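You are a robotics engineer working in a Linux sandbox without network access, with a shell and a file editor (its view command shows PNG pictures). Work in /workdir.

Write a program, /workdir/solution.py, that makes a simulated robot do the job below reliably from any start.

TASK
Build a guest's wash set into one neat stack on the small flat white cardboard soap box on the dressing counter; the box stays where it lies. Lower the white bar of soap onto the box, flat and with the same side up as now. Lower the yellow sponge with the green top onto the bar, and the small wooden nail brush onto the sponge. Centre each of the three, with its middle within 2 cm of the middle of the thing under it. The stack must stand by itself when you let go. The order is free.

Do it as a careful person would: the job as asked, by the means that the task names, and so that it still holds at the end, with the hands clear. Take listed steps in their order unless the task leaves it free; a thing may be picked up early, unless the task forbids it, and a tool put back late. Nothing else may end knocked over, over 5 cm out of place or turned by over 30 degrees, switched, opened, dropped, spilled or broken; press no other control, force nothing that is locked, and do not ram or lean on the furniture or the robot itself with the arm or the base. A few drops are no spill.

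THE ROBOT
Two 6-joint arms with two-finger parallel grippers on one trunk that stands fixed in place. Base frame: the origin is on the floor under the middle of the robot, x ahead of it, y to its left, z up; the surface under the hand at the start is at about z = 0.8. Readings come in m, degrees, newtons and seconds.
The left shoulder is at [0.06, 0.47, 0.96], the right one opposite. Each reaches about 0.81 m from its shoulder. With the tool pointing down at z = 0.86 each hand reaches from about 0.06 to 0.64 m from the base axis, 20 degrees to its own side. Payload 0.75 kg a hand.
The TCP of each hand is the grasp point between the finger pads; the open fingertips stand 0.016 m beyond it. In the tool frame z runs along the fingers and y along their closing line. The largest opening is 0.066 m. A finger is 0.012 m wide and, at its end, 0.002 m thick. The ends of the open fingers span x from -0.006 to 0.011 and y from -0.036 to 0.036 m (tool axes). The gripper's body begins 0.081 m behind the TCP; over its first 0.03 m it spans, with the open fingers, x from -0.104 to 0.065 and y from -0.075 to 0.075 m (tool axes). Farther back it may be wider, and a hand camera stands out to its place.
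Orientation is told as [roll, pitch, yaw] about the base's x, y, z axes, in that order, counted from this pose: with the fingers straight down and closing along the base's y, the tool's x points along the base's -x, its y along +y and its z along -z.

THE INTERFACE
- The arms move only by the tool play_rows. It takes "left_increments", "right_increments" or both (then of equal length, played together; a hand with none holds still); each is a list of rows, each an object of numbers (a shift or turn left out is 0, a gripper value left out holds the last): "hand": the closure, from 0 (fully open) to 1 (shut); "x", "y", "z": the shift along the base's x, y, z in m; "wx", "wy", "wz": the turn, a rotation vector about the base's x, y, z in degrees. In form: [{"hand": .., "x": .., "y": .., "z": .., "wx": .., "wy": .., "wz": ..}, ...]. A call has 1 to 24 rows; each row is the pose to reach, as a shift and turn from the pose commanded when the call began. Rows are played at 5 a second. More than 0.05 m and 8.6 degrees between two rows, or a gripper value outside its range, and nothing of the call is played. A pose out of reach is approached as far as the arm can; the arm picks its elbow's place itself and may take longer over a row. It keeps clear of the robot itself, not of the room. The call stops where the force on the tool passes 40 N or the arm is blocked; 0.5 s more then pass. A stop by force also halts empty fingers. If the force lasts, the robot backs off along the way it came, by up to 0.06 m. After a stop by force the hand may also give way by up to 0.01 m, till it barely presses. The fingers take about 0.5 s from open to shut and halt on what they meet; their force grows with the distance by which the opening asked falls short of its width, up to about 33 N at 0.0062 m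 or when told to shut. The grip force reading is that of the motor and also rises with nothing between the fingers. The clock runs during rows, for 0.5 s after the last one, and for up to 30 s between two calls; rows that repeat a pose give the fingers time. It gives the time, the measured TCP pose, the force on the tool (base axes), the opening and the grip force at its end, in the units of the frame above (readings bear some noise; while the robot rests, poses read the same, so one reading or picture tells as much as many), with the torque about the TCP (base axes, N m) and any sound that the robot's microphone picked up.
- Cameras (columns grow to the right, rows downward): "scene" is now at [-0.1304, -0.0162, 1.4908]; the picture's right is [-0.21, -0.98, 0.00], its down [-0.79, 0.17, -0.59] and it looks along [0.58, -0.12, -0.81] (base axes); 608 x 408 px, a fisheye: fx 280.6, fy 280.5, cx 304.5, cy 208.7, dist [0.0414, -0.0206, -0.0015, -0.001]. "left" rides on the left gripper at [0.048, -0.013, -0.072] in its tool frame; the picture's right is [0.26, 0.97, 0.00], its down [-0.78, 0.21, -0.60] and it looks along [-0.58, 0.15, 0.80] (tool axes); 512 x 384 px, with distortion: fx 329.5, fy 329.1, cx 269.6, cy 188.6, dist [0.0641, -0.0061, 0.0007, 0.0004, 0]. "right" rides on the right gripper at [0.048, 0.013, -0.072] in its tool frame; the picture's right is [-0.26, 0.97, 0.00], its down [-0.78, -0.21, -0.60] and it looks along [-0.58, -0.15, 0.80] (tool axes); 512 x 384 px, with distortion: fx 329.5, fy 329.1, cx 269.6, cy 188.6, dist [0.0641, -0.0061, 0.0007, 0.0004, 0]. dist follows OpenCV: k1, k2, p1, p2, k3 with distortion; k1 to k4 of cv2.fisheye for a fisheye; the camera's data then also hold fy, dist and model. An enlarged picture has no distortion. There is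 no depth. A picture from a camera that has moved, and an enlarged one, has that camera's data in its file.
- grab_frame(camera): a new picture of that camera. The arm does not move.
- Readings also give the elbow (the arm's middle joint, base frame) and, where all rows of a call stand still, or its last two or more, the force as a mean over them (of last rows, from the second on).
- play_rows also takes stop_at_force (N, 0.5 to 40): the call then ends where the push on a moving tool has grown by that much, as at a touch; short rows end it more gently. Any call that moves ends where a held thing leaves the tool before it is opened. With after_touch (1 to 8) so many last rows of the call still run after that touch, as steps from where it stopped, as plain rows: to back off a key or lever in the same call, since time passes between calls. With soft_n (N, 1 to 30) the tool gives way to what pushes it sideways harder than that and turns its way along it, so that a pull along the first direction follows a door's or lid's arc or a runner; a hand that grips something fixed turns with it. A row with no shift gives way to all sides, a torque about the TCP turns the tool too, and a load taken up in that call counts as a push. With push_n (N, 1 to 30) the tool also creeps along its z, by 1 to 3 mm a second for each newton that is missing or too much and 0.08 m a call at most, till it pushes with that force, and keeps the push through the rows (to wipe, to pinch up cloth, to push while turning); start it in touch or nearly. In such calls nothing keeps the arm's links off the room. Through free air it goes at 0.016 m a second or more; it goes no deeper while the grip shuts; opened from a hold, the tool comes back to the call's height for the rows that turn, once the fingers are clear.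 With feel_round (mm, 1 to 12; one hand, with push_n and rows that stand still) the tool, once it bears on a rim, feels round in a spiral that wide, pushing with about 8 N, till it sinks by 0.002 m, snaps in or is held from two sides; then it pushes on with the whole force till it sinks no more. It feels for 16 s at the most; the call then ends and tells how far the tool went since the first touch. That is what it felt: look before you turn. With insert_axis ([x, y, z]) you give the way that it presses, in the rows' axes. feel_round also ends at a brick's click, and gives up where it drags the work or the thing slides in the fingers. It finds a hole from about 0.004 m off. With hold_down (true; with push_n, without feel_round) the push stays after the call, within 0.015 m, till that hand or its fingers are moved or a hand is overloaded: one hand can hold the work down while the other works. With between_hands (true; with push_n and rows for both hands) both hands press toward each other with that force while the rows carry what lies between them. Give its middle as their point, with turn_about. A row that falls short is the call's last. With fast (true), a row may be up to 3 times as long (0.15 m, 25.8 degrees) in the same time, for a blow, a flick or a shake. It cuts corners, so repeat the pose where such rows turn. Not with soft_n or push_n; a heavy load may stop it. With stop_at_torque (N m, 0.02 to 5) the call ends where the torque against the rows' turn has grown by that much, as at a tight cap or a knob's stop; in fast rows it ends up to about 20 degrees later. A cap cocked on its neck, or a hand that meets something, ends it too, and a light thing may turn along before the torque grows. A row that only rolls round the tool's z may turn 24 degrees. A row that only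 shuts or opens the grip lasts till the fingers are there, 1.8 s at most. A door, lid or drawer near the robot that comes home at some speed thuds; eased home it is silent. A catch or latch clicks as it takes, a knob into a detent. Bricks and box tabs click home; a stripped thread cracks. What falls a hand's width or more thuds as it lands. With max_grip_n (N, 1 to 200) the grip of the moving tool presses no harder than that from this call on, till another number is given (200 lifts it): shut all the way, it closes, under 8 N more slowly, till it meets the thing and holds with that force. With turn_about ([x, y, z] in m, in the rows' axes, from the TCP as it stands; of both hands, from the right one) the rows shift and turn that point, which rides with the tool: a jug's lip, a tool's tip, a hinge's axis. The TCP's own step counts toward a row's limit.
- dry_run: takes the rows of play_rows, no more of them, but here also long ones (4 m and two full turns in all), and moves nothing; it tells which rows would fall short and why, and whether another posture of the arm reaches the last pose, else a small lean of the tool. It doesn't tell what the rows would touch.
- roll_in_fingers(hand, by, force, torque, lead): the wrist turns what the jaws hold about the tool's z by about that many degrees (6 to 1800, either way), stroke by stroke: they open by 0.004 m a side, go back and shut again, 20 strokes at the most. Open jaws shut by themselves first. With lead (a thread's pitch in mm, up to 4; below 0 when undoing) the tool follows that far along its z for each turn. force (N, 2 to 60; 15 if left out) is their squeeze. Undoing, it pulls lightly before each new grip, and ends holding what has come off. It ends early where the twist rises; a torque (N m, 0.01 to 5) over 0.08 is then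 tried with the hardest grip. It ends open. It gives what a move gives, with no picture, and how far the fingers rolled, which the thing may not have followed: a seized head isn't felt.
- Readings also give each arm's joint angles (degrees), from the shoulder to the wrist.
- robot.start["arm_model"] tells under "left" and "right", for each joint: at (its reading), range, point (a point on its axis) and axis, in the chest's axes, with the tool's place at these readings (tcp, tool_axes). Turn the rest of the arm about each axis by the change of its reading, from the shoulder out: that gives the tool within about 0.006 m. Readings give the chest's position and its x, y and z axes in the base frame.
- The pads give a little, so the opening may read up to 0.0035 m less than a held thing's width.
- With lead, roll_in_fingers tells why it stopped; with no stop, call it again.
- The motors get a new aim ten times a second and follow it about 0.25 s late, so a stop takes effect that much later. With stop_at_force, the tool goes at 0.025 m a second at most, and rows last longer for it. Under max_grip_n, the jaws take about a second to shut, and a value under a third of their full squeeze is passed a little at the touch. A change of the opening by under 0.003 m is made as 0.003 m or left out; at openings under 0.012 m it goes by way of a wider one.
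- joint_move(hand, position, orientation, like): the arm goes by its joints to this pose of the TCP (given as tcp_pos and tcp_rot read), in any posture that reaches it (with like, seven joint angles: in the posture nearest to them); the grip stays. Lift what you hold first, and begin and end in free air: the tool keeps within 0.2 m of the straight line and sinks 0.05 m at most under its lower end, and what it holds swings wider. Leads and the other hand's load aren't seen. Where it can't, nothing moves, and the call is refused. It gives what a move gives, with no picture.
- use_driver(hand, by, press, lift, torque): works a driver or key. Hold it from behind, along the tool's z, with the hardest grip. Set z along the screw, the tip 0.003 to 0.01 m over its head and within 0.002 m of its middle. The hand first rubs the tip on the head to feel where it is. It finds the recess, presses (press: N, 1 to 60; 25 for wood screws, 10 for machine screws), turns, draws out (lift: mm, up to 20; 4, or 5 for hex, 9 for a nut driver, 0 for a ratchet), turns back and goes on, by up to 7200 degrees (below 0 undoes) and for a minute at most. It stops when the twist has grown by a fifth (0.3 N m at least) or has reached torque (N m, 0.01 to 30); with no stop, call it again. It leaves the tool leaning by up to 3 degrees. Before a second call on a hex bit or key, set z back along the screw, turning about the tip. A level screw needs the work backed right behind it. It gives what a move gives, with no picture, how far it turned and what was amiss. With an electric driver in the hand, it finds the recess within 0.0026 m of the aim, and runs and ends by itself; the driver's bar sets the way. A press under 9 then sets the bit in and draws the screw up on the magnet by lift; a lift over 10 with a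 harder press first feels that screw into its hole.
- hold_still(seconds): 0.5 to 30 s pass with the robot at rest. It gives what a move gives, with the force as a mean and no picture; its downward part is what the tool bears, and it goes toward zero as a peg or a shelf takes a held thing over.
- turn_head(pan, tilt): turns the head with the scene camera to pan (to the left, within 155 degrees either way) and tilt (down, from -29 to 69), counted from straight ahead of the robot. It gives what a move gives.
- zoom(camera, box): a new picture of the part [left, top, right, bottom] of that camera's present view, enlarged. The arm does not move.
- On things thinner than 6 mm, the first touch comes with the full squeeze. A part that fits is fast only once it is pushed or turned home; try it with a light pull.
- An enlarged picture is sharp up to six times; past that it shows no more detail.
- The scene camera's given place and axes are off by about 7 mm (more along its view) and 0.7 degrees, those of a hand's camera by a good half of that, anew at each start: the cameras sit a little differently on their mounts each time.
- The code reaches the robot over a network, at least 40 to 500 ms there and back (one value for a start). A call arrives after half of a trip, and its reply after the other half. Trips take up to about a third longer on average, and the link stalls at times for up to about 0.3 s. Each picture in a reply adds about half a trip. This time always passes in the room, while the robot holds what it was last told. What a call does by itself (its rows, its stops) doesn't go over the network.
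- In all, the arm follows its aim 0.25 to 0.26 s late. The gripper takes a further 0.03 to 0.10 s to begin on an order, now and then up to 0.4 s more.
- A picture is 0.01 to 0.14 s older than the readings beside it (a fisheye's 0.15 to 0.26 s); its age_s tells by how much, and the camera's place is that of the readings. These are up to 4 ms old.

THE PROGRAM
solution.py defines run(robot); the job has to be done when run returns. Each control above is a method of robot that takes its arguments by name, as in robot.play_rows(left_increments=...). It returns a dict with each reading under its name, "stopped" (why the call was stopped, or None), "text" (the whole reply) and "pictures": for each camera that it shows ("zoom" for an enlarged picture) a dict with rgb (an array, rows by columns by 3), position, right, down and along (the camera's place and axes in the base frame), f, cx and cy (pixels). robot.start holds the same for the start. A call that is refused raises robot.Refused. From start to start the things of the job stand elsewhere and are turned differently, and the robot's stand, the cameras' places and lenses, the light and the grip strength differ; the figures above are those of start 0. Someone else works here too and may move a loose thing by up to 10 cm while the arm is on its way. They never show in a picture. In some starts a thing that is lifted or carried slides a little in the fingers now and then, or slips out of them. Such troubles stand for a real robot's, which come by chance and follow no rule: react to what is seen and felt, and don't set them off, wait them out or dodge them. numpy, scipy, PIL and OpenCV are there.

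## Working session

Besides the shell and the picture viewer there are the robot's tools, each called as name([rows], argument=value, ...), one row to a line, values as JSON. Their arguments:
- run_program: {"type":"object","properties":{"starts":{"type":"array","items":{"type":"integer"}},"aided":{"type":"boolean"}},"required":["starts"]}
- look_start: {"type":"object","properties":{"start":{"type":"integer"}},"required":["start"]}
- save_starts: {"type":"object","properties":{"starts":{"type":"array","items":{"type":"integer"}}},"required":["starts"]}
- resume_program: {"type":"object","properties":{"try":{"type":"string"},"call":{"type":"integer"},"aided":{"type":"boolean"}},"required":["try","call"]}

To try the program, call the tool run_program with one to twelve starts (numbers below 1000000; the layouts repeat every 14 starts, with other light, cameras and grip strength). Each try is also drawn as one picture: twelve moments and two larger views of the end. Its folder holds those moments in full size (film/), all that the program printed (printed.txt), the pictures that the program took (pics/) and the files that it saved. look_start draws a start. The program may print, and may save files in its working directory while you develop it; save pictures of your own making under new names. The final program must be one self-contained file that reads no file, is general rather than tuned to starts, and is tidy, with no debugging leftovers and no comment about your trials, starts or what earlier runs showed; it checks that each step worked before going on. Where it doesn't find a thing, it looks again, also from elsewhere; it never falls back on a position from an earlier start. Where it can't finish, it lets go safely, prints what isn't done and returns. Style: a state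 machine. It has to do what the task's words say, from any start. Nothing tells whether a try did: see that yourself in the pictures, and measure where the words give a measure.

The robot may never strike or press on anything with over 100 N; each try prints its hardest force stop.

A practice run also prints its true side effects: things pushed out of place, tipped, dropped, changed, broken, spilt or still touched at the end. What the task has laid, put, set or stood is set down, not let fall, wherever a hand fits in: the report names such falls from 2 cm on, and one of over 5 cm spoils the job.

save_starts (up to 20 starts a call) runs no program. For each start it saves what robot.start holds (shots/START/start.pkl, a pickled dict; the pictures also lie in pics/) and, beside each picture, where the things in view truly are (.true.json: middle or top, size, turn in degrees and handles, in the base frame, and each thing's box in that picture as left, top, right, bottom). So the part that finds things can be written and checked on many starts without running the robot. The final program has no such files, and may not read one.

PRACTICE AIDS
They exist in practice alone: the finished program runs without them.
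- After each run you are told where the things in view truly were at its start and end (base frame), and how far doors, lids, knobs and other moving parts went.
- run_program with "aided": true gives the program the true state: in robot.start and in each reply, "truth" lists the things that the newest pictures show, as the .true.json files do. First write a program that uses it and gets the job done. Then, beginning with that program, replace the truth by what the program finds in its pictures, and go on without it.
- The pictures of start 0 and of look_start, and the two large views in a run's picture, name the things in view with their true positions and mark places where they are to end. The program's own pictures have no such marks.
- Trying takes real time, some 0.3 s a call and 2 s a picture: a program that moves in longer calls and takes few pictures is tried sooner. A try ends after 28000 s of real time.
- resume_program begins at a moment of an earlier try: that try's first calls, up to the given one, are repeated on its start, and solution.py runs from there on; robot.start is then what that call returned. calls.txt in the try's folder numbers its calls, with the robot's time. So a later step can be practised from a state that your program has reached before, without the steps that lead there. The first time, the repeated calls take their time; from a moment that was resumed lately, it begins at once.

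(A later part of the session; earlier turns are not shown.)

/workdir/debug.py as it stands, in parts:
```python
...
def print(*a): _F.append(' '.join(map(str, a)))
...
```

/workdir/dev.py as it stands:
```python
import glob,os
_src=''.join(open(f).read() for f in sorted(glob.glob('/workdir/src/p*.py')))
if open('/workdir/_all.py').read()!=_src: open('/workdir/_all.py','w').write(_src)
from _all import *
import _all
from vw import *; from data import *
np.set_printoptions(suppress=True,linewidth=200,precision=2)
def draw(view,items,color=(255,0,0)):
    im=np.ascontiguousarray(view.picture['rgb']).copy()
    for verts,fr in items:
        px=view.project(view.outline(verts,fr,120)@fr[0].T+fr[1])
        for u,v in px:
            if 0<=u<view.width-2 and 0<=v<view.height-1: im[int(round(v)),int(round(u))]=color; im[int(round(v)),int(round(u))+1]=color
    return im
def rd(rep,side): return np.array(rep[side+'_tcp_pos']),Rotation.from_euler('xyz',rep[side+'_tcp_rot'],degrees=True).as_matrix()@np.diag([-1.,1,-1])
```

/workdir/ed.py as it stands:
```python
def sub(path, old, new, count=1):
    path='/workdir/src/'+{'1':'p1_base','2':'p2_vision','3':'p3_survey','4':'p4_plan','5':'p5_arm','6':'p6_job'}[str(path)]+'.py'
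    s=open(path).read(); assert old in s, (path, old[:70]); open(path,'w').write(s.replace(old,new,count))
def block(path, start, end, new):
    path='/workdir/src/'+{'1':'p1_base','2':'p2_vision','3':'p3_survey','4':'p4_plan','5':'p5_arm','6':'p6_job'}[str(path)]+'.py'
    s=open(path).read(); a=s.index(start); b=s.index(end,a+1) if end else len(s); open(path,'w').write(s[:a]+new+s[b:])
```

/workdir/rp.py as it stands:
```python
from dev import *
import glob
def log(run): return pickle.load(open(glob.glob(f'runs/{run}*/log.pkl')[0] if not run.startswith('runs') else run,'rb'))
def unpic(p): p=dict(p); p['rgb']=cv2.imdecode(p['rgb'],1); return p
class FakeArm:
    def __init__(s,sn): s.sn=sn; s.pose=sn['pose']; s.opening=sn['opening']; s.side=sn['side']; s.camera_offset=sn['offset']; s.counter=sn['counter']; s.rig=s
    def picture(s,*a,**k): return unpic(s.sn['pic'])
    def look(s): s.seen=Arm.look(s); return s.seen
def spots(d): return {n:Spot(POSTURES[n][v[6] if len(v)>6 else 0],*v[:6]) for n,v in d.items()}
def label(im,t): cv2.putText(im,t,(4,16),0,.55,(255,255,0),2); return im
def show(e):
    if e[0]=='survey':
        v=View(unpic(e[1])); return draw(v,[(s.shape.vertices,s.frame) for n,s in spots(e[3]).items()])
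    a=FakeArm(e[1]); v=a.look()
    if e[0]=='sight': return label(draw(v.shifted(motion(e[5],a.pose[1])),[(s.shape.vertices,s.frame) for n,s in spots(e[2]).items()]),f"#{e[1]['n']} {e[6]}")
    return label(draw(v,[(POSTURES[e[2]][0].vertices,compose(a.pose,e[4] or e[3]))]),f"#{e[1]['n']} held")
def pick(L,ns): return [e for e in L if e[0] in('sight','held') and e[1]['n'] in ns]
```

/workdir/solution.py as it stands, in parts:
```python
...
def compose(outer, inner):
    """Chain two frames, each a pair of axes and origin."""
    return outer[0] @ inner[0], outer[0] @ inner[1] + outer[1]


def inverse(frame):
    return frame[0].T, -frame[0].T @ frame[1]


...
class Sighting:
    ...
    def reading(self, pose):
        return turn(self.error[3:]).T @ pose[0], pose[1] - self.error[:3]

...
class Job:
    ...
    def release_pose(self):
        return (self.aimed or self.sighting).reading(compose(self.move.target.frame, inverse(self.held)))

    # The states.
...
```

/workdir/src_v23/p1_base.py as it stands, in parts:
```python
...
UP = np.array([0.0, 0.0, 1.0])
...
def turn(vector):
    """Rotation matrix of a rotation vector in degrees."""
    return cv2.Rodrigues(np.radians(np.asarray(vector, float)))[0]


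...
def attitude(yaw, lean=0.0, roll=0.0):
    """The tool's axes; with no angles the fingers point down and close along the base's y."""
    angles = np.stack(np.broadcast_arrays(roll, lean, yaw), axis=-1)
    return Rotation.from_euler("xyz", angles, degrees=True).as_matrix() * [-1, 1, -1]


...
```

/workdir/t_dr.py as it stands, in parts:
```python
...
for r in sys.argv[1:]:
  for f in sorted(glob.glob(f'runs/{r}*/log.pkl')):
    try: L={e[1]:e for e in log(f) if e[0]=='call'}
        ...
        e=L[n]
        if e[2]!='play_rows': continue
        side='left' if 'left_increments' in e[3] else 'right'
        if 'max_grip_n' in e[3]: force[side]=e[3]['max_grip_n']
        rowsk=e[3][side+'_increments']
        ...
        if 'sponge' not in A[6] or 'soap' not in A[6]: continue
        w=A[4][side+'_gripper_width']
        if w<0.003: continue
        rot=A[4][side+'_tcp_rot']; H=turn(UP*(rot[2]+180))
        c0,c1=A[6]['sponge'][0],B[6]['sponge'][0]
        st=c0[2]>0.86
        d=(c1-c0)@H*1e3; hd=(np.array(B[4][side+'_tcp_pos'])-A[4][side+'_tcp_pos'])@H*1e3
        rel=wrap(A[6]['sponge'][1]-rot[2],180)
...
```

```bash
cd /workdir && cat > t_dr2.py <<'EOF'
from rp import *
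import sys,glob,re
rows=[]
for r in sys.argv[1:]:
  for f in sorted(glob.glob(f'runs/{r}*/log.pkl')):
    try: L={e[1]:e for e in log(f) if e[0]=='call'}
    except Exception: continue
    cur=None
    for n in sorted(L):
        e=L[n]
        if e[2]!='play_rows': continue
        side='left' if 'left_increments' in e[3] else 'right'
        rowsk=e[3][side+'_increments']
        def inh(E):
            rot=E[4][side+'_tcp_rot']; A=attitude(*rot[::-1])
            return (E[6]['sponge'][0]-np.array(E[4][side+'_tcp_pos']))@A*1e3
        if e[3].get('max_grip_n',200)<100 and cur is None:
            cur=dict(n=n,F=e[3]['max_grip_n'],w=[e[4][side+'_gripper_width']*1e3],h0=inh(L[n-1]),h=[inh(e)],src=L[n-1][6]['sponge'][0][2],t=[])
        elif cur and set(rowsk[0])=={'hand'}:
            w=np.array(cur['w']); h=np.array(cur['h'])-cur['h0']; A=L[n-1]
            st=A[6]['sponge'][0][2]>0.86
            H=turn(UP*(A[4][side+'_tcp_rot'][2]+180)); o0=(A[6]['sponge'][0]-A[6]['soap'][0])@H*1e3; o1=(e[6]['sponge'][0]-e[6]['soap'][0])@H*1e3
            k=int(np.argmax(-np.diff(w))) if len(w)>1 else 0
            print(f[5:-8],cur['n'],'F',cur['F'],'src%.0f'%(cur['src']*1e3),'w %.1f %.1f .. %.1f'%(w[0],w[min(1,len(w)-1)],w[-1]),'drop@%d/%d'%(k,len(w)),'x %.1f %.1f .. %.1f'%(h[0][0],h[min(4,len(h)-1)][0],h[-1][0]),'maxt',max(cur['t'],default=0),('ST o0 %.0f o1 %.0f'%(o0[0],o1[0]) if st else ''))
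            cur=None
        elif cur:
            cur['w'].append(e[4][side+'_gripper_width']*1e3); cur['h'].append(inh(e)); cur['t'].append(int(e[6]['sponge'][2].replace('+','')))
EOF
python3 t_dr2.py 029 031 | sort -k4,4n -s
```

```text
029_start55 182 F 9 src816 w 23.9 23.9 .. 22.5 drop@1/20 x -1.1 -3.4 .. 3.6 maxt 4 ST o0 -2 o1 2
029_start55 241 F 9 src880 w 14.5 14.5 .. 13.1 drop@5/24 x 5.6 4.5 .. -5.8 maxt 6 
029_start55 596 F 9 src816 w 23.7 23.7 .. 22.3 drop@2/20 x -0.9 -2.4 .. 7.0 maxt 5 ST o0 -0 o1 4
029_start55 659 F 9 src879 w 14.5 14.5 .. 14.5 drop@0/23 x 5.1 3.4 .. -6.9 maxt 8 
029_start55 1008 F 9 src816 w 23.7 23.7 .. 22.5 drop@2/22 x -1.9 -3.3 .. 7.2 maxt 4 ST o0 -0 o1 5
029_start55 1067 F 9 src879 w 14.5 14.5 .. 14.5 drop@0/22 x 5.5 4.1 .. -6.1 maxt 8 
029_start58 460 F 9 src816 w 23.0 21.1 .. 20.5 drop@0/20 x -1.2 -3.6 .. -12.6 maxt 4 ST o0 -2 o1 1
029_start58 514 F 9 src880 w 21.1 19.6 .. 19.0 drop@0/27 x -2.8 -4.6 .. 7.7 maxt 7 
029_start58 875 F 9 src816 w 22.6 21.1 .. 20.7 drop@0/21 x -1.6 -2.7 .. -12.4 maxt 4 ST o0 -3 o1 -1
029_start58 931 F 9 src880 w 20.9 18.8 .. 18.8 drop@0/28 x -1.9 -3.0 .. 8.7 maxt 5 
029_start60 436 F 9 src816 w 24.1 24.1 .. 23.9 drop@4/19 x -2.1 -4.4 .. -3.7 maxt 5 ST o0 -7 o1 -4
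029_start60 492 F 9 src880 w 18.9 18.9 .. 14.6 drop@15/22 x -0.8 -2.5 .. 1.8 maxt 7 
029_start60 824 F 9 src816 w 23.3 23.3 .. 22.1 drop@1/20 x -1.3 -2.8 .. -1.7 maxt 4 ST o0 -7 o1 -3
029_start60 885 F 9 src880 w 13.3 13.3 .. 13.3 drop@0/21 x 3.1 2.0 .. 2.9 maxt 6 
029_start64 193 F 9 src816 w 13.9 13.9 .. 13.9 drop@0/21 x 3.3 3.3 .. 7.4 maxt 6 ST o0 6 o1 8
029_start64 248 F 9 src880 w 23.5 23.5 .. 20.9 drop@3/24 x -2.6 -3.9 .. -4.5 maxt 7 
029_start64 527 F 9 src816 w 23.8 23.8 .. 23.5 drop@4/24 x -1.4 -2.5 .. 1.3 maxt 4 ST o0 -3 o1 -2
029_start64 586 F 9 src879 w 20.9 20.9 .. 13.4 drop@3/21 x -0.4 1.3 .. 0.0 maxt 9 
029_start64 925 F 9 src816 w 20.7 20.7 .. 14.7 drop@2/24 x 0.7 3.9 .. 10.0 maxt 6 ST o0 4 o1 7
029_start64 986 F 9 src880 w 14.1 14.1 .. 13.9 drop@1/24 x 1.4 0.6 .. -2.1 maxt 6 
029_start67 449 F 9 src816 w 24.9 24.6 .. 24.6 drop@0/22 x -0.3 -1.7 .. -0.7 maxt 5 ST o0 -5 o1 -0
029_start67 512 F 9 src880 w 23.1 23.1 .. 12.1 drop@5/23 x -0.5 -1.0 .. 2.8 maxt 28 
029_start67 863 F 9 src816 w 24.6 24.6 .. 24.6 drop@0/20 x -1.3 -3.6 .. -1.4 maxt 5 ST o0 -5 o1 -1
029_start67 924 F 9 src880 w 14.5 14.5 .. 13.6 drop@5/24 x 5.0 3.8 .. 4.3 maxt 4 
029_start74 128 F 9 src816 w 23.2 23.2 .. 12.8 drop@2/21 x 0.1 1.9 .. 4.5 maxt 7 ST o0 5 o1 11
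029_start74 188 F 9 src878 w 21.6 21.6 .. 21.8 drop@0/25 x -1.4 -2.1 .. -0.4 maxt 5 
029_start74 413 F 9 src816 w 24.0 24.0 .. 23.0 drop@1/19 x -1.6 -2.6 .. -2.8 maxt 5 ST o0 -9 o1 -5
029_start74 470 F 9 src879 w 18.0 16.6 .. 15.6 drop@0/23 x 1.9 1.4 .. 2.9 maxt 13 
029_start55 316 F 14 src816 w 15.4 14.3 .. 13.1 drop@0/21 x -1.9 -1.3 .. 8.6 maxt 6 ST o0 1 o1 14
029_start55 377 F 14 src878 w 13.1 12.6 .. 13.1 drop@0/30 x -1.5 -2.0 .. -1.6 maxt 12 
029_start55 735 F 14 src816 w 15.9 15.9 .. 15.4 drop@2/21 x -3.4 -4.2 .. 5.3 maxt 4 ST o0 -3 o1 2
029_start55 797 F 14 src880 w 9.2 9.2 .. 9.0 drop@5/23 x 5.5 5.0 .. -6.5 maxt 6 
029_start58 187 F 14 src816 w 16.3 15.8 .. 15.6 drop@0/20 x -3.7 -4.3 .. -9.2 maxt 4 ST o0 -6 o1 -3
029_start58 246 F 14 src880 w 16.1 15.4 .. 15.6 drop@0/27 x -1.4 -3.2 .. 7.3 maxt 4 
029_start58 594 F 14 src816 w 15.6 15.6 .. 15.6 drop@0/20 x -0.2 -1.3 .. -10.3 maxt 3 ST o0 0 o1 4
029_start58 652 F 14 src880 w 15.0 14.6 .. 14.4 drop@5/28 x -2.5 -4.3 .. 7.0 maxt 4 
029_start58 1011 F 14 src816 w 15.6 15.4 .. 14.8 drop@5/22 x -2.6 -4.1 .. -13.1 maxt 4 ST o0 -3 o1 2
029_start58 1068 F 14 src880 w 15.0 15.0 .. 14.8 drop@4/28 x -2.9 -4.4 .. 7.1 maxt 3 
029_start60 166 F 14 src816 w 16.3 15.2 .. 15.1 drop@0/22 x -2.1 -2.6 .. -0.7 maxt 5 ST o0 -3 o1 1
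029_start60 227 F 14 src880 w 14.7 14.2 .. 14.0 drop@0/23 x -2.8 -5.4 .. -2.5 maxt 6 
029_start60 564 F 14 src816 w 15.0 15.0 .. 14.6 drop@4/21 x -2.4 -4.1 .. -3.1 maxt 6 ST o0 -8 o1 -6
029_start60 622 F 14 src880 w 13.7 13.7 .. 12.6 drop@19/23 x -3.1 -5.6 .. -1.0 maxt 6 
029_start60 957 F 14 src816 w 15.1 15.1 .. 14.2 drop@5/20 x -1.9 -3.7 .. -3.2 maxt 4 ST o0 -7 o1 -5
029_start60 1018 F 14 src880 w 1.0 1.0 .. 1.0 drop@0/1 x 11.8 11.8 .. 11.8 maxt 0 ST o0 12 o1 17
029_start64 323 F 14 src816 w 16.1 15.8 .. 15.4 drop@1/24 x -2.7 -3.1 .. 1.7 maxt 5 ST o0 -3 o1 -1
029_start64 657 F 14 src816 w 15.6 15.4 .. 15.2 drop@1/22 x -2.4 -2.8 .. 1.0 maxt 6 ST o0 -4 o1 -1
029_start64 716 F 14 src879 w 13.0 11.2 .. 11.0 drop@0/23 x -0.5 -0.8 .. -3.9 maxt 7 
029_start64 1061 F 14 src816 w 15.6 15.2 .. 15.2 drop@0/22 x -3.4 -3.6 .. 1.0 maxt 5 ST o0 -3 o1 -1
029_start67 176 F 14 src816 w 8.8 8.8 .. 8.6 drop@17/20 x 4.4 3.5 .. 7.0 maxt 3 ST o0 1 o1 13
029_start67 235 F 14 src878 w 7.9 7.9 .. 7.7 drop@5/23 x 2.0 0.9 .. 2.4 maxt 6 
029_start67 586 F 14 src816 w 16.5 16.5 .. 16.3 drop@1/21 x -2.0 -2.7 .. -1.4 maxt 5 ST o0 -6 o1 2
029_start67 647 F 14 src880 w 7.7 7.7 .. 7.5 drop@5/24 x 2.1 1.7 .. 0.7 maxt 5 
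029_start67 999 F 14 src816 w 16.3 15.8 .. 15.8 drop@0/22 x -3.2 -3.9 .. -1.6 maxt 5 ST o0 -6 o1 -1
029_start67 1062 F 14 src880 w 14.5 13.2 .. 9.5 drop@5/25 x 0.5 -1.4 .. 4.4 maxt 9 
029_start74 265 F 14 src816 w 15.0 14.6 .. 14.4 drop@0/19 x -2.1 -5.1 .. -3.7 maxt 5 ST o0 -10 o1 -8
029_start74 324 F 14 src879 w 13.6 13.2 .. 12.0 drop@18/23 x -2.3 -3.5 .. -0.0 maxt 6 
029_start74 758 F 14 src816 w 14.6 14.0 .. 13.6 drop@0/20 x -0.6 -3.7 .. -1.5 maxt 7 ST o0 -11 o1 -6
029_start74 816 F 14 src880 w 14.6 13.6 .. 12.8 drop@0/23 x -2.1 -3.7 .. -1.4 maxt 8 
029_start55 461 F 22 src816 w 11.5 11.5 .. 11.3 drop@2/22 x -2.3 -4.6 .. 6.6 maxt 7 ST o0 -2 o1 3
029_start55 520 F 22 src880 w 6.4 6.4 .. 6.2 drop@5/23 x 4.1 2.8 .. -7.8 maxt 8 
029_start55 872 F 22 src816 w 12.6 12.6 .. 12.4 drop@6/21 x -4.0 -4.4 .. 5.6 maxt 5 ST o0 -1 o1 3
029_start55 932 F 22 src879 w 6.0 6.0 .. 6.0 drop@0/24 x 4.8 3.1 .. -6.7 maxt 8 
029_start58 325 F 22 src816 w 13.1 12.7 .. 12.5 drop@0/21 x -3.6 -4.7 .. -13.6 maxt 4 ST o0 -3 o1 2
029_start58 383 F 22 src880 w 7.2 7.2 .. 6.8 drop@1/25 x 5.9 3.8 .. 15.1 maxt 6 
029_start58 740 F 22 src816 w 13.1 13.1 .. 10.6 drop@1/19 x -1.6 -2.9 .. -11.2 maxt 4 ST o0 -1 o1 2
029_start58 793 F 22 src880 w 12.3 12.2 .. 9.3 drop@1/27 x -0.2 1.2 .. 12.2 maxt 9 
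029_start60 299 F 22 src816 w 12.3 12.3 .. 12.2 drop@2/21 x -3.0 -5.1 .. -3.7 maxt 5 ST o0 -7 o1 -2
029_start60 361 F 22 src880 w 6.2 6.2 .. 6.5 drop@0/24 x 3.5 2.9 .. 1.9 maxt 5 
029_start60 695 F 22 src816 w 12.0 12.0 .. 11.2 drop@4/20 x -1.7 -3.8 .. -1.4 maxt 9 ST o0 -4 o1 -2
029_start60 750 F 22 src880 w 7.5 7.5 .. 6.6 drop@6/24 x 3.9 2.6 .. 4.0 maxt 6 
029_start64 397 F 22 src816 w 11.9 10.1 .. 9.5 drop@0/19 x -3.1 -2.4 .. 3.4 maxt 10 ST o0 -1 o1 8
029_start64 453 F 22 src880 w 7.0 7.0 .. 6.2 drop@5/23 x 3.3 2.6 .. 0.4 maxt 5 
029_start64 789 F 22 src816 w 6.4 6.4 .. 6.2 drop@4/23 x 4.1 3.5 .. 6.9 maxt 4 ST o0 3 o1 5
029_start64 849 F 22 src880 w 8.6 8.6 .. 7.3 drop@6/26 x -0.5 -0.7 .. -4.0 maxt 11 
029_start67 311 F 22 src816 w 12.5 12.5 .. 11.9 drop@4/21 x -2.4 -3.2 .. -0.4 maxt 4 ST o0 -5 o1 -1
029_start67 372 F 22 src880 w 12.1 12.1 .. 12.3 drop@0/26 x -2.9 -3.4 .. -2.8 maxt 4 
029_start67 724 F 22 src816 w 13.2 13.0 .. 12.3 drop@4/21 x -1.8 -3.1 .. -1.2 maxt 4 ST o0 -6 o1 0
029_start67 786 F 22 src880 w 7.0 7.0 .. 6.8 drop@5/24 x 5.7 4.8 .. 4.7 maxt 4 
029_start74 887 F 22 src816 w 11.6 11.6 .. 11.6 drop@0/19 x -1.4 -4.0 .. -3.7 maxt 9 ST o0 -9 o1 -5
029_start74 943 F 22 src880 w 7.0 7.0 .. 6.8 drop@5/22 x 1.8 1.2 .. 1.3 maxt 6 
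031_start33 174 F 22 src816 w 7.5 7.5 .. 7.0 drop@5/25 x 1.9 2.3 .. 4.2 maxt 10 
031_start33 245 F 22 src816 w 12.0 12.0 .. 12.0 drop@0/19 x -2.5 -3.6 .. -1.3 maxt 5 ST o0 -6 o1 -1
031_start39 177 F 22 src816 w 12.4 12.4 .. 12.2 drop@1/18 x -1.9 -2.8 .. 0.9 maxt 3 ST o0 -3 o1 8
031_start41 226 F 22 src816 w 12.2 12.2 .. 12.0 drop@1/20 x -1.3 -2.0 .. 3.4 maxt 6 ST o0 -1 o1 7
031_start45 176 F 22 src816 w 12.7 12.4 .. 11.8 drop@5/22 x -2.0 -2.4 .. -0.4 maxt 5 
031_start45 245 F 22 src816 w 11.8 11.8 .. 11.8 drop@0/21 x -2.5 -3.7 .. 0.8 maxt 7 ST o0 -2 o1 3
031_start64 223 F 22 src816 w 6.6 6.6 .. 6.4 drop@5/21 x 1.4 1.4 .. 4.7 maxt 5 ST o0 1 o1 4
031_start67 243 F 22 src816 w 7.0 7.0 .. 6.6 drop@4/22 x 5.2 4.6 .. 8.0 maxt 5 ST o0 3 o1 15
031_start67 305 F 22 src877 w 0.0 0.0 .. 0.0 drop@0/1 x 48.5 48.5 .. 48.5 maxt 0 
031_start67 353 F 22 src816 w 11.4 11.4 .. 11.0 drop@1/23 x -1.8 -3.6 .. -3.1 maxt 6 ST o0 -1 o1 15
031_start67 414 F 22 src877 w 5.7 6.4 .. 6.4 drop@24/27 x 2.0 2.2 .. 6.6 maxt 6 
031_start67 491 F 22 src816 w 8.8 7.7 .. 7.5 drop@0/23 x 0.9 0.7 .. -1.1 maxt 8 ST o0 2 o1 14
031_start74 126 F 22 src816 w 11.6 11.6 .. 9.4 drop@5/22 x -1.7 -2.7 .. 4.3 maxt 10 ST o0 2 o1 10
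031_start87 180 F 22 src816 w 11.6 11.6 .. 11.2 drop@2/22 x -1.5 -2.5 .. 0.3 maxt 3 
031_start87 248 F 22 src816 w 11.6 11.6 .. 11.2 drop@1/21 x -2.3 -4.3 .. 2.6 maxt 9 ST o0 -2 o1 7
```

```bash
cd /workdir && python3 - <<'EOF'
from ed import *
sub(6,'''        return (self.aimed or self.sighting).reading(compose(self.move.target.frame, inverse(self.held)))
''','''        """The sponge's corner is a wedge: a thin pinch means that it sits far out, and it creeps on when let go."""
        axes, point = compose(self.move.target.frame, inverse(self.held))
        if self.move.name == "sponge":
            point = point - axes[:, 0] * [1, 1, 0] * (0.016 - self.arm.opening)
        return (self.aimed or self.sighting).reading((axes, point))
''')
EOF
cat mkx.sh; ./mkx.sh exp13.py 'CYCLES=7; FORCES=[22]' && tail -5 solution.py
```

```text
#!/bin/bash
# usage: mkx.sh expN.py 'extra python'
cd /workdir; cat src/p*.py debug.py > solution.py; echo "$2" >> solution.py; cat $1 >> solution.py; python -c "import solution"
    f = lambda d: '(%.0f,%.0f,%.0f)' % tuple(d @ H * 1e3)
    print(f" @ F{m.grip.force} {m.grip.heading} w{w*1e3:.0f} t{t0} rel {f(_T['sponge'][0] - c0)}", f"STACK before {f(c0 - s0)} after {f(_T['sponge'][0] - _T['soap'][0])} t{_T['sponge'][2]} soap {f(_T['soap'][0] - s0)}" if m.target.is_stacked else '')
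    return r
Job.release = _rel1
PICS = True
```

run_program(starts=[67,39,74,41], aided=true)

```text
start 67: the program ran to its end; ended at 793 s after 642 calls; force stops 0; side effects: none; picture: runs/032_start67/film.png
truly, at the start (base frame, m): bar of soap middle [0.399, -0.025, 0.815], turned 0.0 degrees; soap box middle [0.465, 0.119, 0.817], turned 172.0 degrees; sponge middle [0.353, 0.139, 0.816]; nail brush middle [0.475, 0.047, 0.817], turned 0.0 degrees; dryer switch middle [0.652, 0.221, 0.847], slid to -0.0 (shut 0.0, open 0.014); powder brush middle [0.65, 0.44, 0.873], turned -90.0 degrees; plum hair dryer middle [0.687, 0.277, 0.833], turned -90.0 degrees; top middle drawer middle [0.492, 0.33, 0.667], slid to 0.0 (shut 0.0, open 0.41); gold ring middle [0.62, 0.03, 0.807], turned -90.0 degrees; trinket dish middle [0.62, 0.03, 0.809], turned -90.0 degrees; silver bangle middle [0.585, -0.085, 0.806], turned -90.0 degrees; wide counter drawer middle [0.491, -0.14, 0.685], slid to 0.0 (shut 0.0, open 0.41)
truly, at the end (base frame, m): bar of soap middle [0.467, 0.122, 0.849], turned -8.0 degrees; soap box middle [0.465, 0.119, 0.817], turned 172.0 degrees; sponge middle [0.458, 0.124, 0.88]; nail brush middle [0.358, 0.342, 0.817], turned 90.0 degrees; lid middle [0.625, -0.375, 0.848], turned -80.0 degrees; powder brush middle [0.65, 0.44, 0.873], turned -90.0 degrees; pink hair roller middle [0.62, -0.5, 0.834], turned -90.0 degrees; body butter jar middle [0.625, -0.375, 0.825], turned -80.0 degrees; pink hair roller middle [0.605, -0.565, 0.834], turned -90.0 degrees; top middle drawer middle [0.492, 0.33, 0.667], slid to 0.0 (shut 0.0, open 0.41); toothbrush head middle [0.714, -0.345, 0.992], turned -90.0 degrees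; toothbrush button middle [0.7, -0.345, 0.904], slid to -0.0 (shut 0.0, open 0.002); dryer switch middle [0.652, 0.221, 0.847], slid to -0.0 (shut 0.0, open 0.014)
truly, parts that move: dryer switch slides from 0 (shut) to 14 (open) mm: -0 at the start, -0 to -0 on the way, -0 at the end; top middle drawer slides from 0 (shut) to 410 (open) mm: 0 at the start, 0 to 0 on the way, 0 at the end; wide counter drawer slides from 0 (shut) to 410 (open) mm: 0 at the start, 0 to 0 on the way, 0 at the end; toothbrush button slides from 0 (shut) to 2 (open) mm: -0 at the start, -0 to -0 on the way, -0 at the end; cleaner start key slides from 0 (shut) to 2 (open) mm: -0 at the start, -0 to -0 on the way, -0 at the end; jewelry cleaner lid turns from 0 (shut) to 104 (open) degrees: -0 at the start, -0 to -0 on the way, -0 at the end; second middle drawer slides from 0 (shut) to 410 (open) mm: 0 at the start, 0 to 0 on the way, 0 at the end
 soap(2,3,32,y0,t0) sponge(-9,1,31,y7,t+1)

start 39: the program ran to its end; ended at 920 s after 644 calls; force stops 0; side effects: none; picture: runs/032_start39/film.png
truly, at the start (base frame, m): bar of soap middle [0.399, -0.025, 0.815], turned 0.0 degrees; soap box middle [0.465, 0.119, 0.817], turned 172.0 degrees; sponge middle [0.353, 0.139, 0.816]; nail brush middle [0.475, 0.047, 0.817], turned 0.0 degrees; dryer switch middle [0.652, 0.221, 0.847], slid to -0.0 (shut 0.0, open 0.014); silver bangle middle [0.585, -0.085, 0.806], turned -90.0 degrees; powder brush middle [0.65, 0.44, 0.873], turned -90.0 degrees; wide counter drawer middle [0.491, -0.14, 0.685], slid to 0.0 (shut 0.0, open 0.41); gold ring middle [0.62, 0.03, 0.807], turned -90.0 degrees; trinket dish middle [0.62, 0.03, 0.809], turned -90.0 degrees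; top middle drawer middle [0.492, 0.33, 0.667], slid to 0.0 (shut 0.0, open 0.41)
truly, at the end (base frame, m): bar of soap middle [0.466, 0.12, 0.849], turned -9.0 degrees; soap box middle [0.465, 0.119, 0.817], turned 172.0 degrees; sponge middle [0.463, 0.12, 0.88]; nail brush middle [0.356, 0.281, 0.817], turned -89.0 degrees; lid middle [0.625, -0.375, 0.848], turned -80.0 degrees; powder brush middle [0.65, 0.44, 0.873], turned -90.0 degrees; pink hair roller middle [0.62, -0.5, 0.834], turned -90.0 degrees; body butter jar middle [0.625, -0.375, 0.825], turned -80.0 degrees; pink hair roller middle [0.605, -0.565, 0.834], turned -90.0 degrees; top middle drawer middle [0.492, 0.33, 0.667], slid to 0.0 (shut 0.0, open 0.41); toothbrush head middle [0.714, -0.345, 0.992], turned -90.0 degrees; toothbrush button middle [0.7, -0.345, 0.904], slid to -0.0 (shut 0.0, open 0.002); dryer switch middle [0.652, 0.221, 0.847], slid to -0.0 (shut 0.0, open 0.014)
truly, parts that move: dryer switch slides from 0 (shut) to 14 (open) mm: -0 at the start, -0 to -0 on the way, -0 at the end; wide counter drawer slides from 0 (shut) to 410 (open) mm: 0 at the start, 0 to 0 on the way, 0 at the end; top middle drawer slides from 0 (shut) to 410 (open) mm: 0 at the start, 0 to 0 on the way, 0 at the end; toothbrush button slides from 0 (shut) to 2 (open) mm: -0 at the start, -0 to -0 on the way, -0 at the end; cleaner start key slides from 0 (shut) to 2 (open) mm: -0 at the start, -0 to -0 on the way, -0 at the end; jewelry cleaner lid turns from 0 (shut) to 104 (open) degrees: -0 at the start, -0 to -0 on the way, -0 at the end; second middle drawer slides from 0 (shut) to 410 (open) mm: 0 at the start, 0 to 0 on the way, 0 at the end
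 soap(1,1,32,y-1,t0) sponge(-3,-0,31,y0,t+0)

start 74: the program ran to its end; ended at 691 s after 494 calls; force stops 0; side effects: none; picture: runs/032_start74/film.png
truly, at the start (base frame, m): bar of soap middle [0.518, 0.018, 0.815], turned 0.0 degrees; soap box middle [0.507, 0.116, 0.817], turned 149.0 degrees; sponge middle [0.467, 0.239, 0.816]; nail brush middle [0.416, -0.106, 0.817], turned 0.0 degrees; silver bangle middle [0.635, -0.135, 0.806], turned -90.0 degrees; gold ring middle [0.67, -0.02, 0.807], turned -90.0 degrees; trinket dish middle [0.67, -0.02, 0.809], turned -90.0 degrees; wide counter drawer middle [0.541, -0.19, 0.685], slid to 0.0 (shut 0.0, open 0.41); dryer switch middle [0.702, 0.171, 0.847], slid to -0.0 (shut 0.0, open 0.014); powder brush middle [0.7, 0.39, 0.873], turned -90.0 degrees; comb middle [0.69, -0.265, 0.802], turned -52.0 degrees; top middle drawer middle [0.542, 0.28, 0.667], slid to 0.0 (shut 0.0, open 0.41)
truly, at the end (base frame, m): bar of soap middle [0.507, 0.119, 0.849], turned -20.0 degrees; soap box middle [0.507, 0.116, 0.817], turned 149.0 degrees; sponge middle [0.403, 0.317, 0.833]; nail brush middle [0.416, -0.106, 0.817], turned 0.0 degrees; lid middle [0.675, -0.425, 0.848], turned -80.0 degrees; powder brush middle [0.7, 0.39, 0.873], turned -90.0 degrees; body butter jar middle [0.675, -0.425, 0.825], turned -80.0 degrees; pink hair roller middle [0.67, -0.55, 0.834], turned -90.0 degrees; pink hair roller middle [0.655, -0.615, 0.834], turned -90.0 degrees
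truly, parts that move: wide counter drawer slides from 0 (shut) to 410 (open) mm: 0 at the start, 0 to 0 on the way, 0 at the end; dryer switch slides from 0 (shut) to 14 (open) mm: -0 at the start, -0 to -0 on the way, -0 at the end; top middle drawer slides from 0 (shut) to 410 (open) mm: 0 at the start, 0 to 0 on the way, 0 at the end; cleaner start key slides from 0 (shut) to 2 (open) mm: -0 at the start, -0 to -0 on the way, -0 at the end; jewelry cleaner lid turns from 0 (shut) to 104 (open) degrees: -0 at the start, -0 to -0 on the way, -0 at the end; second middle drawer slides from 0 (shut) to 410 (open) mm: 0 at the start, 0 to 0 on the way, 0 at the end
CARRY: the sponge is not in the fingers; SHOVE: the sponge is not where it was soap(-1,3,32,y11,t0)

start 41: the program ran to its end; ended at 939 s after 652 calls; force stops 0; side effects: none; picture: runs/032_start41/film.png
truly, at the start (base frame, m): bar of soap middle [0.497, -0.058, 0.815], turned 0.0 degrees; soap box middle [0.478, 0.134, 0.817], turned 95.0 degrees; sponge middle [0.314, 0.242, 0.816]; nail brush middle [0.386, -0.03, 0.817], turned 0.0 degrees; silver bangle middle [0.585, -0.135, 0.806], turned -90.0 degrees; gold ring middle [0.62, -0.02, 0.807], turned -90.0 degrees; trinket dish middle [0.62, -0.02, 0.809], turned -90.0 degrees; dryer switch middle [0.652, 0.171, 0.847], slid to -0.0 (shut 0.0, open 0.014); wide counter drawer middle [0.491, -0.19, 0.685], slid to 0.0 (shut 0.0, open 0.41); powder brush middle [0.65, 0.39, 0.873], turned -90.0 degrees; top middle drawer middle [0.492, 0.28, 0.667], slid to 0.0 (shut 0.0, open 0.41); comb middle [0.64, -0.265, 0.802], turned -52.0 degrees; plum hair dryer middle [0.687, 0.227, 0.833], turned -90.0 degrees
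truly, at the end (base frame, m): bar of soap middle [0.478, 0.134, 0.849], turned -84.0 degrees; soap box middle [0.478, 0.134, 0.817], turned 95.0 degrees; sponge middle [0.482, 0.138, 0.88]; nail brush middle [0.386, -0.03, 0.817], turned 0.0 degrees; lid middle [0.625, -0.425, 0.848], turned -80.0 degrees; powder brush middle [0.65, 0.39, 0.873], turned -90.0 degrees; body butter jar middle [0.625, -0.425, 0.825], turned -80.0 degrees; pink hair roller middle [0.62, -0.55, 0.834], turned -90.0 degrees; pink hair roller middle [0.605, -0.615, 0.834], turned -90.0 degrees; toothbrush head middle [0.714, -0.395, 0.992], turned -90.0 degrees; toothbrush button middle [0.7, -0.395, 0.904], slid to -0.0 (shut 0.0, open 0.002); top middle drawer middle [0.492, 0.28, 0.667], slid to 0.0 (shut 0.0, open 0.41); comb middle [0.64, -0.265, 0.802], turned -52.0 degrees; electric toothbrush middle [0.715, -0.395, 0.884], turned -90.0 degrees
truly, parts that move: dryer switch slides from 0 (shut) to 14 (open) mm: -0 at the start, -0 to -0 on the way, -0 at the end; wide counter drawer slides from 0 (shut) to 410 (open) mm: 0 at the start, 0 to 0 on the way, 0 at the end; top middle drawer slides from 0 (shut) to 410 (open) mm: 0 at the start, 0 to 0 on the way, 0 at the end; toothbrush button slides from 0 (shut) to 2 (open) mm: -0 at the start, -0 to -0 on the way, -0 at the end; cleaner start key slides from 0 (shut) to 2 (open) mm: -0 at the start, -0 to -0 on the way, -0 at the end; jewelry cleaner lid turns from 0 (shut) to 104 (open) degrees: -0 at the start, -0 to -0 on the way, -0 at the end; second middle drawer slides from 0 (shut) to 410 (open) mm: 0 at the start, 0 to 0 on the way, 0 at the end
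APPROACH: the soap is not where it was soap(0,0,32,y1,t0) sponge(-4,4,31,y2,t+4)
```

```bash
cd /workdir && python3 t_dr.py 032 | grep -v " ct "; python3 t_dr2.py 032; grep -v "^   #\|^   hand\|^   seen" runs/032_start74/log.txt | tail -50
```

```text
032_start39 204 l F 22 w6.1 ST rel -51 z880 +2 +2 d(7,3,0) hand(0,0,-1) pitch 11 roll -5 o0(-10,2) o1(-3,5) T1>0
032_start39 339 l F 22 w6.5 ST rel -49 z907 +4 +0 d(-4,1,-27) hand(0,-0,-2) pitch 9 roll -4 o0(-8,2) o1(-13,3) T0>0
032_start39 487 l F 22 w8.5 ST rel -47 z882 +8 +0 d(4,-0,-2) hand(0,0,-1) pitch 8 roll -6 o0(-5,1) o1(-3,1) T6>0
032_start39 633 l F 22 w6.5 ST rel -52 z880 +2 +0 d(5,2,0) hand(-0,-1,-1) pitch 8 roll -7 o0(-8,-1) o1(-2,2) T2>0
032_start41 237 l F 22 w10.6 ST rel  45 z881 +2 +0 d(9,-0,-1) hand(-0,0,-1) pitch 20 roll 6 o0(-9,-1) o1(2,-2) T6>0
032_start41 375 l F 22 w12.2 ST rel  41 z882 +3 +0 d(4,0,-2) hand(-0,-0,-1) pitch 16 roll 2 o0(-5,-3) o1(-2,-3) T0>0
032_start41 507 l F 22 w12.0 ST rel  42 z882 +3 +1 d(4,0,-2) hand(0,-0,-1) pitch 15 roll 3 o0(-7,-3) o1(-3,-3) T0>0
032_start41 641 l F 22 w12.5 ST rel  46 z881 +2 +4 d(2,1,-1) hand(-1,-0,-1) pitch 16 roll 2 o0(-8,-0) o1(-6,0) T3>0
032_start67 201 l F 22 w9.2 ST rel -54 z881 +4 +5 d(20,14,-3) hand(0,0,-1) pitch 12 roll -7 o0(-12,0) o1(8,14) T0>0
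032_start67 348 l F 22 w6.8 ST rel -47 z882 +5 +0 d(4,-0,-2) hand(-0,0,-1) pitch 9 roll -7 o0(-6,2) o1(-2,2) T1>0
032_start67 496 l F 22 w6.4 ST rel -50 z881 +3 +0 d(4,1,-1) hand(-0,0,-1) pitch 9 roll -8 o0(-10,-0) o1(-6,0) T0>0
032_start67 631 l F 22 w11.2 ST rel -40 z908 +3 +1 d(2,7,-28) hand(1,1,0) pitch 9 roll -6 o0(-9,-0) o1(-6,7) T0>0
032_start74 157 l F 22 w11.6 ST rel -41 z881 +2 +6 d(12,2,-2) hand(0,0,-2) pitch 9 roll 3 o0(-7,3) o1(5,6) T0>0
032_start74 296 l F 22 w9.8 ST rel  47 z882 +6 +5 d(4,2,-3) hand(-0,-0,-1) pitch 14 roll 5 o0(-12,1) o1(-8,2) T0>0
032_start74 431 l F 22 w11.6 ST rel  42 z881 +4 +4 d(1,3,-2) hand(1,1,-1) pitch 14 roll 2 o0(-12,-0) o1(-10,2) T3>0
22.0 1 15 along [-4.4   1.32  3.6  10.86 19.89] side [-14.04  -5.15  -0.26   1.47   2.76]
22.0 0 11 along [2.86 3.6  4.9  5.66 5.7 ] side [-2.13 -1.34 -0.13  1.08  1.11]
032_start39 181 F 22 src816 w 7.1 7.1 .. 6.1 drop@4/19 x 1.8 2.4 .. 5.3 maxt 4 ST o0 -10 o1 -3
032_start39 239 F 22 src880 w 7.1 7.1 .. 6.1 drop@5/27 x 1.9 1.5 .. 7.2 maxt 5 
032_start39 318 F 22 src816 w 6.1 6.1 .. 6.5 drop@0/17 x 2.1 2.3 .. -3.0 maxt 4 ST o0 -8 o1 -13
032_start39 371 F 22 src880 w 7.1 7.1 .. 6.8 drop@5/28 x 4.6 2.9 .. 11.3 maxt 5 
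032_start39 455 F 22 src816 w 8.7 8.7 .. 8.5 drop@5/28 x 0.4 0.1 .. -4.4 maxt 11 ST o0 -5 o1 -3
032_start39 519 F 22 src880 w 8.8 8.8 .. 8.5 drop@5/27 x 0.0 -0.1 .. 6.5 maxt 4 
032_start39 601 F 22 src816 w 7.3 7.1 .. 6.5 drop@5/28 x 2.0 0.9 .. -4.2 maxt 5 ST o0 -8 o1 -2
032_start41 213 F 22 src816 w 11.5 11.5 .. 10.6 drop@2/20 x -1.9 -3.6 .. 3.4 maxt 7 ST o0 -9 o1 2
032_start41 270 F 22 src880 w 12.0 12.0 .. 11.3 drop@2/26 x -2.9 -4.9 .. -13.9 maxt 6 
032_start41 350 F 22 src816 w 12.5 12.5 .. 12.2 drop@5/21 x -1.5 -2.4 .. 8.1 maxt 6 ST o0 -5 o1 -2
032_start41 408 F 22 src880 w 11.8 11.8 .. 11.5 drop@1/24 x -2.6 -4.4 .. -12.6 maxt 6 
032_start41 482 F 22 src816 w 12.5 12.5 .. 12.0 drop@2/21 x -2.7 -3.6 .. 7.8 maxt 6 ST o0 -7 o1 -3
032_start41 540 F 22 src880 w 11.8 11.8 .. 11.3 drop@1/24 x -3.2 -4.6 .. -12.4 maxt 6 
032_start41 616 F 22 src816 w 13.2 13.2 .. 12.5 drop@5/21 x -3.6 -4.4 .. 6.2 maxt 5 ST o0 -8 o1 -6
032_start67 178 F 22 src816 w 11.4 11.2 .. 9.2 drop@2/19 x -1.5 -2.9 .. -0.2 maxt 5 ST o0 -12 o1 8
032_start67 238 F 22 src878 w 5.5 6.2 .. 6.2 drop@1/25 x 4.1 4.2 .. 8.8 maxt 6 
032_start67 316 F 22 src816 w 11.2 11.2 .. 6.8 drop@4/28 x -2.3 1.6 .. -1.9 maxt 8 ST o0 -6 o1 -2
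032_start67 385 F 22 src880 w 6.4 6.4 .. 6.2 drop@5/28 x 3.6 3.1 .. 9.2 maxt 4 
032_start67 464 F 22 src816 w 6.4 6.4 .. 6.4 drop@0/28 x 1.3 0.4 .. -4.7 maxt 6 ST o0 -10 o1 -6
032_start67 535 F 22 src880 w 7.9 7.9 .. 6.4 drop@5/25 x 0.6 -0.0 .. 7.5 maxt 6 
032_start67 611 F 22 src816 w 11.4 11.4 .. 11.2 drop@2/16 x -1.5 -1.5 .. -6.8 maxt 5 ST o0 -9 o1 -6
032_start74 129 F 22 src816 w 11.6 11.6 .. 11.6 drop@0/24 x -2.2 -3.8 .. -0.4 maxt 6 ST o0 -7 o1 5
032_start74 196 F 22 src879 w 9.6 9.6 .. 9.6 drop@0/22 x 2.9 2.7 .. 3.6 maxt 11 
032_start74 271 F 22 src816 w 11.6 11.4 .. 9.8 drop@4/21 x -2.7 -4.5 .. -3.6 maxt 7 ST o0 -12 o1 -8
032_start74 331 F 22 src879 w 7.6 7.6 .. 7.0 drop@6/25 x 2.3 1.9 .. 4.5 maxt 10 
032_start74 405 F 22 src816 w 12.0 12.0 .. 11.6 drop@1/22 x -1.3 -2.8 .. -3.8 maxt 6 ST o0 -12 o1 -10
032_start74 465 F 22 src879 w 11.0 10.8 .. 1.6 drop@5/8 x -4.7 -7.2 .. -61.6 maxt 37 ST o0 -86 o1 -73
   at [-0.2  0.  -1.9] [ 0.7 -3.5  2.3]
   before soap(-1,3,32,y10,t0) sponge(-8,9,33,y1,t+6)
 @ F22 -45 w10 t+6 rel (-4,-2,-3) STACK before (12,-1,33) after (8,-2,30) t+5 soap (0,0,0)
 RETREAT #303 t 400.4
 SURVEY #304 t 404.6
   stack soap(-1,3,32,y10,t0) sponge(-4,7,30,y-1,t+5)
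 MOVE sponge left -45 13 c4 (517,142,864,y158) (430,260,800,y90)
 APPROACH #306 t 405.8
 GRASP #330 t 435.5
 CARRY #339 t 447.5
 LOWER #341 t 451.1
 RELEASE #358 t 471.3
   at [-0.7  0.9 -6.5] [0.9 0.8 3.2]
   before soap(-1,3,32,y11,t0)
 @ F22 -45 w7 t+4 rel (-6,0,-1) 
 RETREAT #366 t 489.0
 SURVEY #367 t 493.1
   stack soap(-1,3,32,y11,t0)
 PLAN #369 t 494.3
 MOVE sponge left -45 13 c1 (424,268,800,y-90) (519,134,864,y157)
 AIM #369 t 494.3
 APPROACH #384 t 523.8
 GRASP #404 t 547.5
 CARRY #411 t 557.5
   overlap 0.86
 LOWER #415 t 566.1
 RELEASE #430 t 583.3
   at [-0.3  0.6 -4.7] [ 0.3 -3.8  2.1]
   before soap(-1,2,32,y11,t3) sponge(-8,9,32,y-5,t+4)
 @ F22 -45 w12 t+4 rel (-2,-4,-2) STACK before (12,0,32) after (10,-3,30) t+5 soap (1,-0,0)
 RETREAT #439 t 596.2
 SURVEY #440 t 600.4
   stack soap(-1,3,32,y11,t0) sponge(-4,9,30,y-0,t+5)
 MOVE sponge left -45 13 c4 (517,145,864,y160) (430,260,800,y90)
 APPROACH #442 t 601.5
 GRASP #464 t 630.5
 CARRY #472 t 641.6
CARRY: the sponge is not in the fingers
 RECOVER #473 t 645.1
 RETREAT #480 t 657.8
 SURVEY #481 t 660.9
   stack soap(-1,3,32,y11,t0)
 PLAN #483 t 662.1
 MOVE sponge-SHOVE-p2 left 90 20 c1 (407,334,800,y-29) (456,421,800,y-29)
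 SHOVE #483 t 662.1
SHOVE: the sponge is not where it was
 RECOVER #486 t 678.6
 RETREAT #491 t 685.6
 SURVEY #492 t 689.0
   stack soap(-1,3,32,y11,t0)
```

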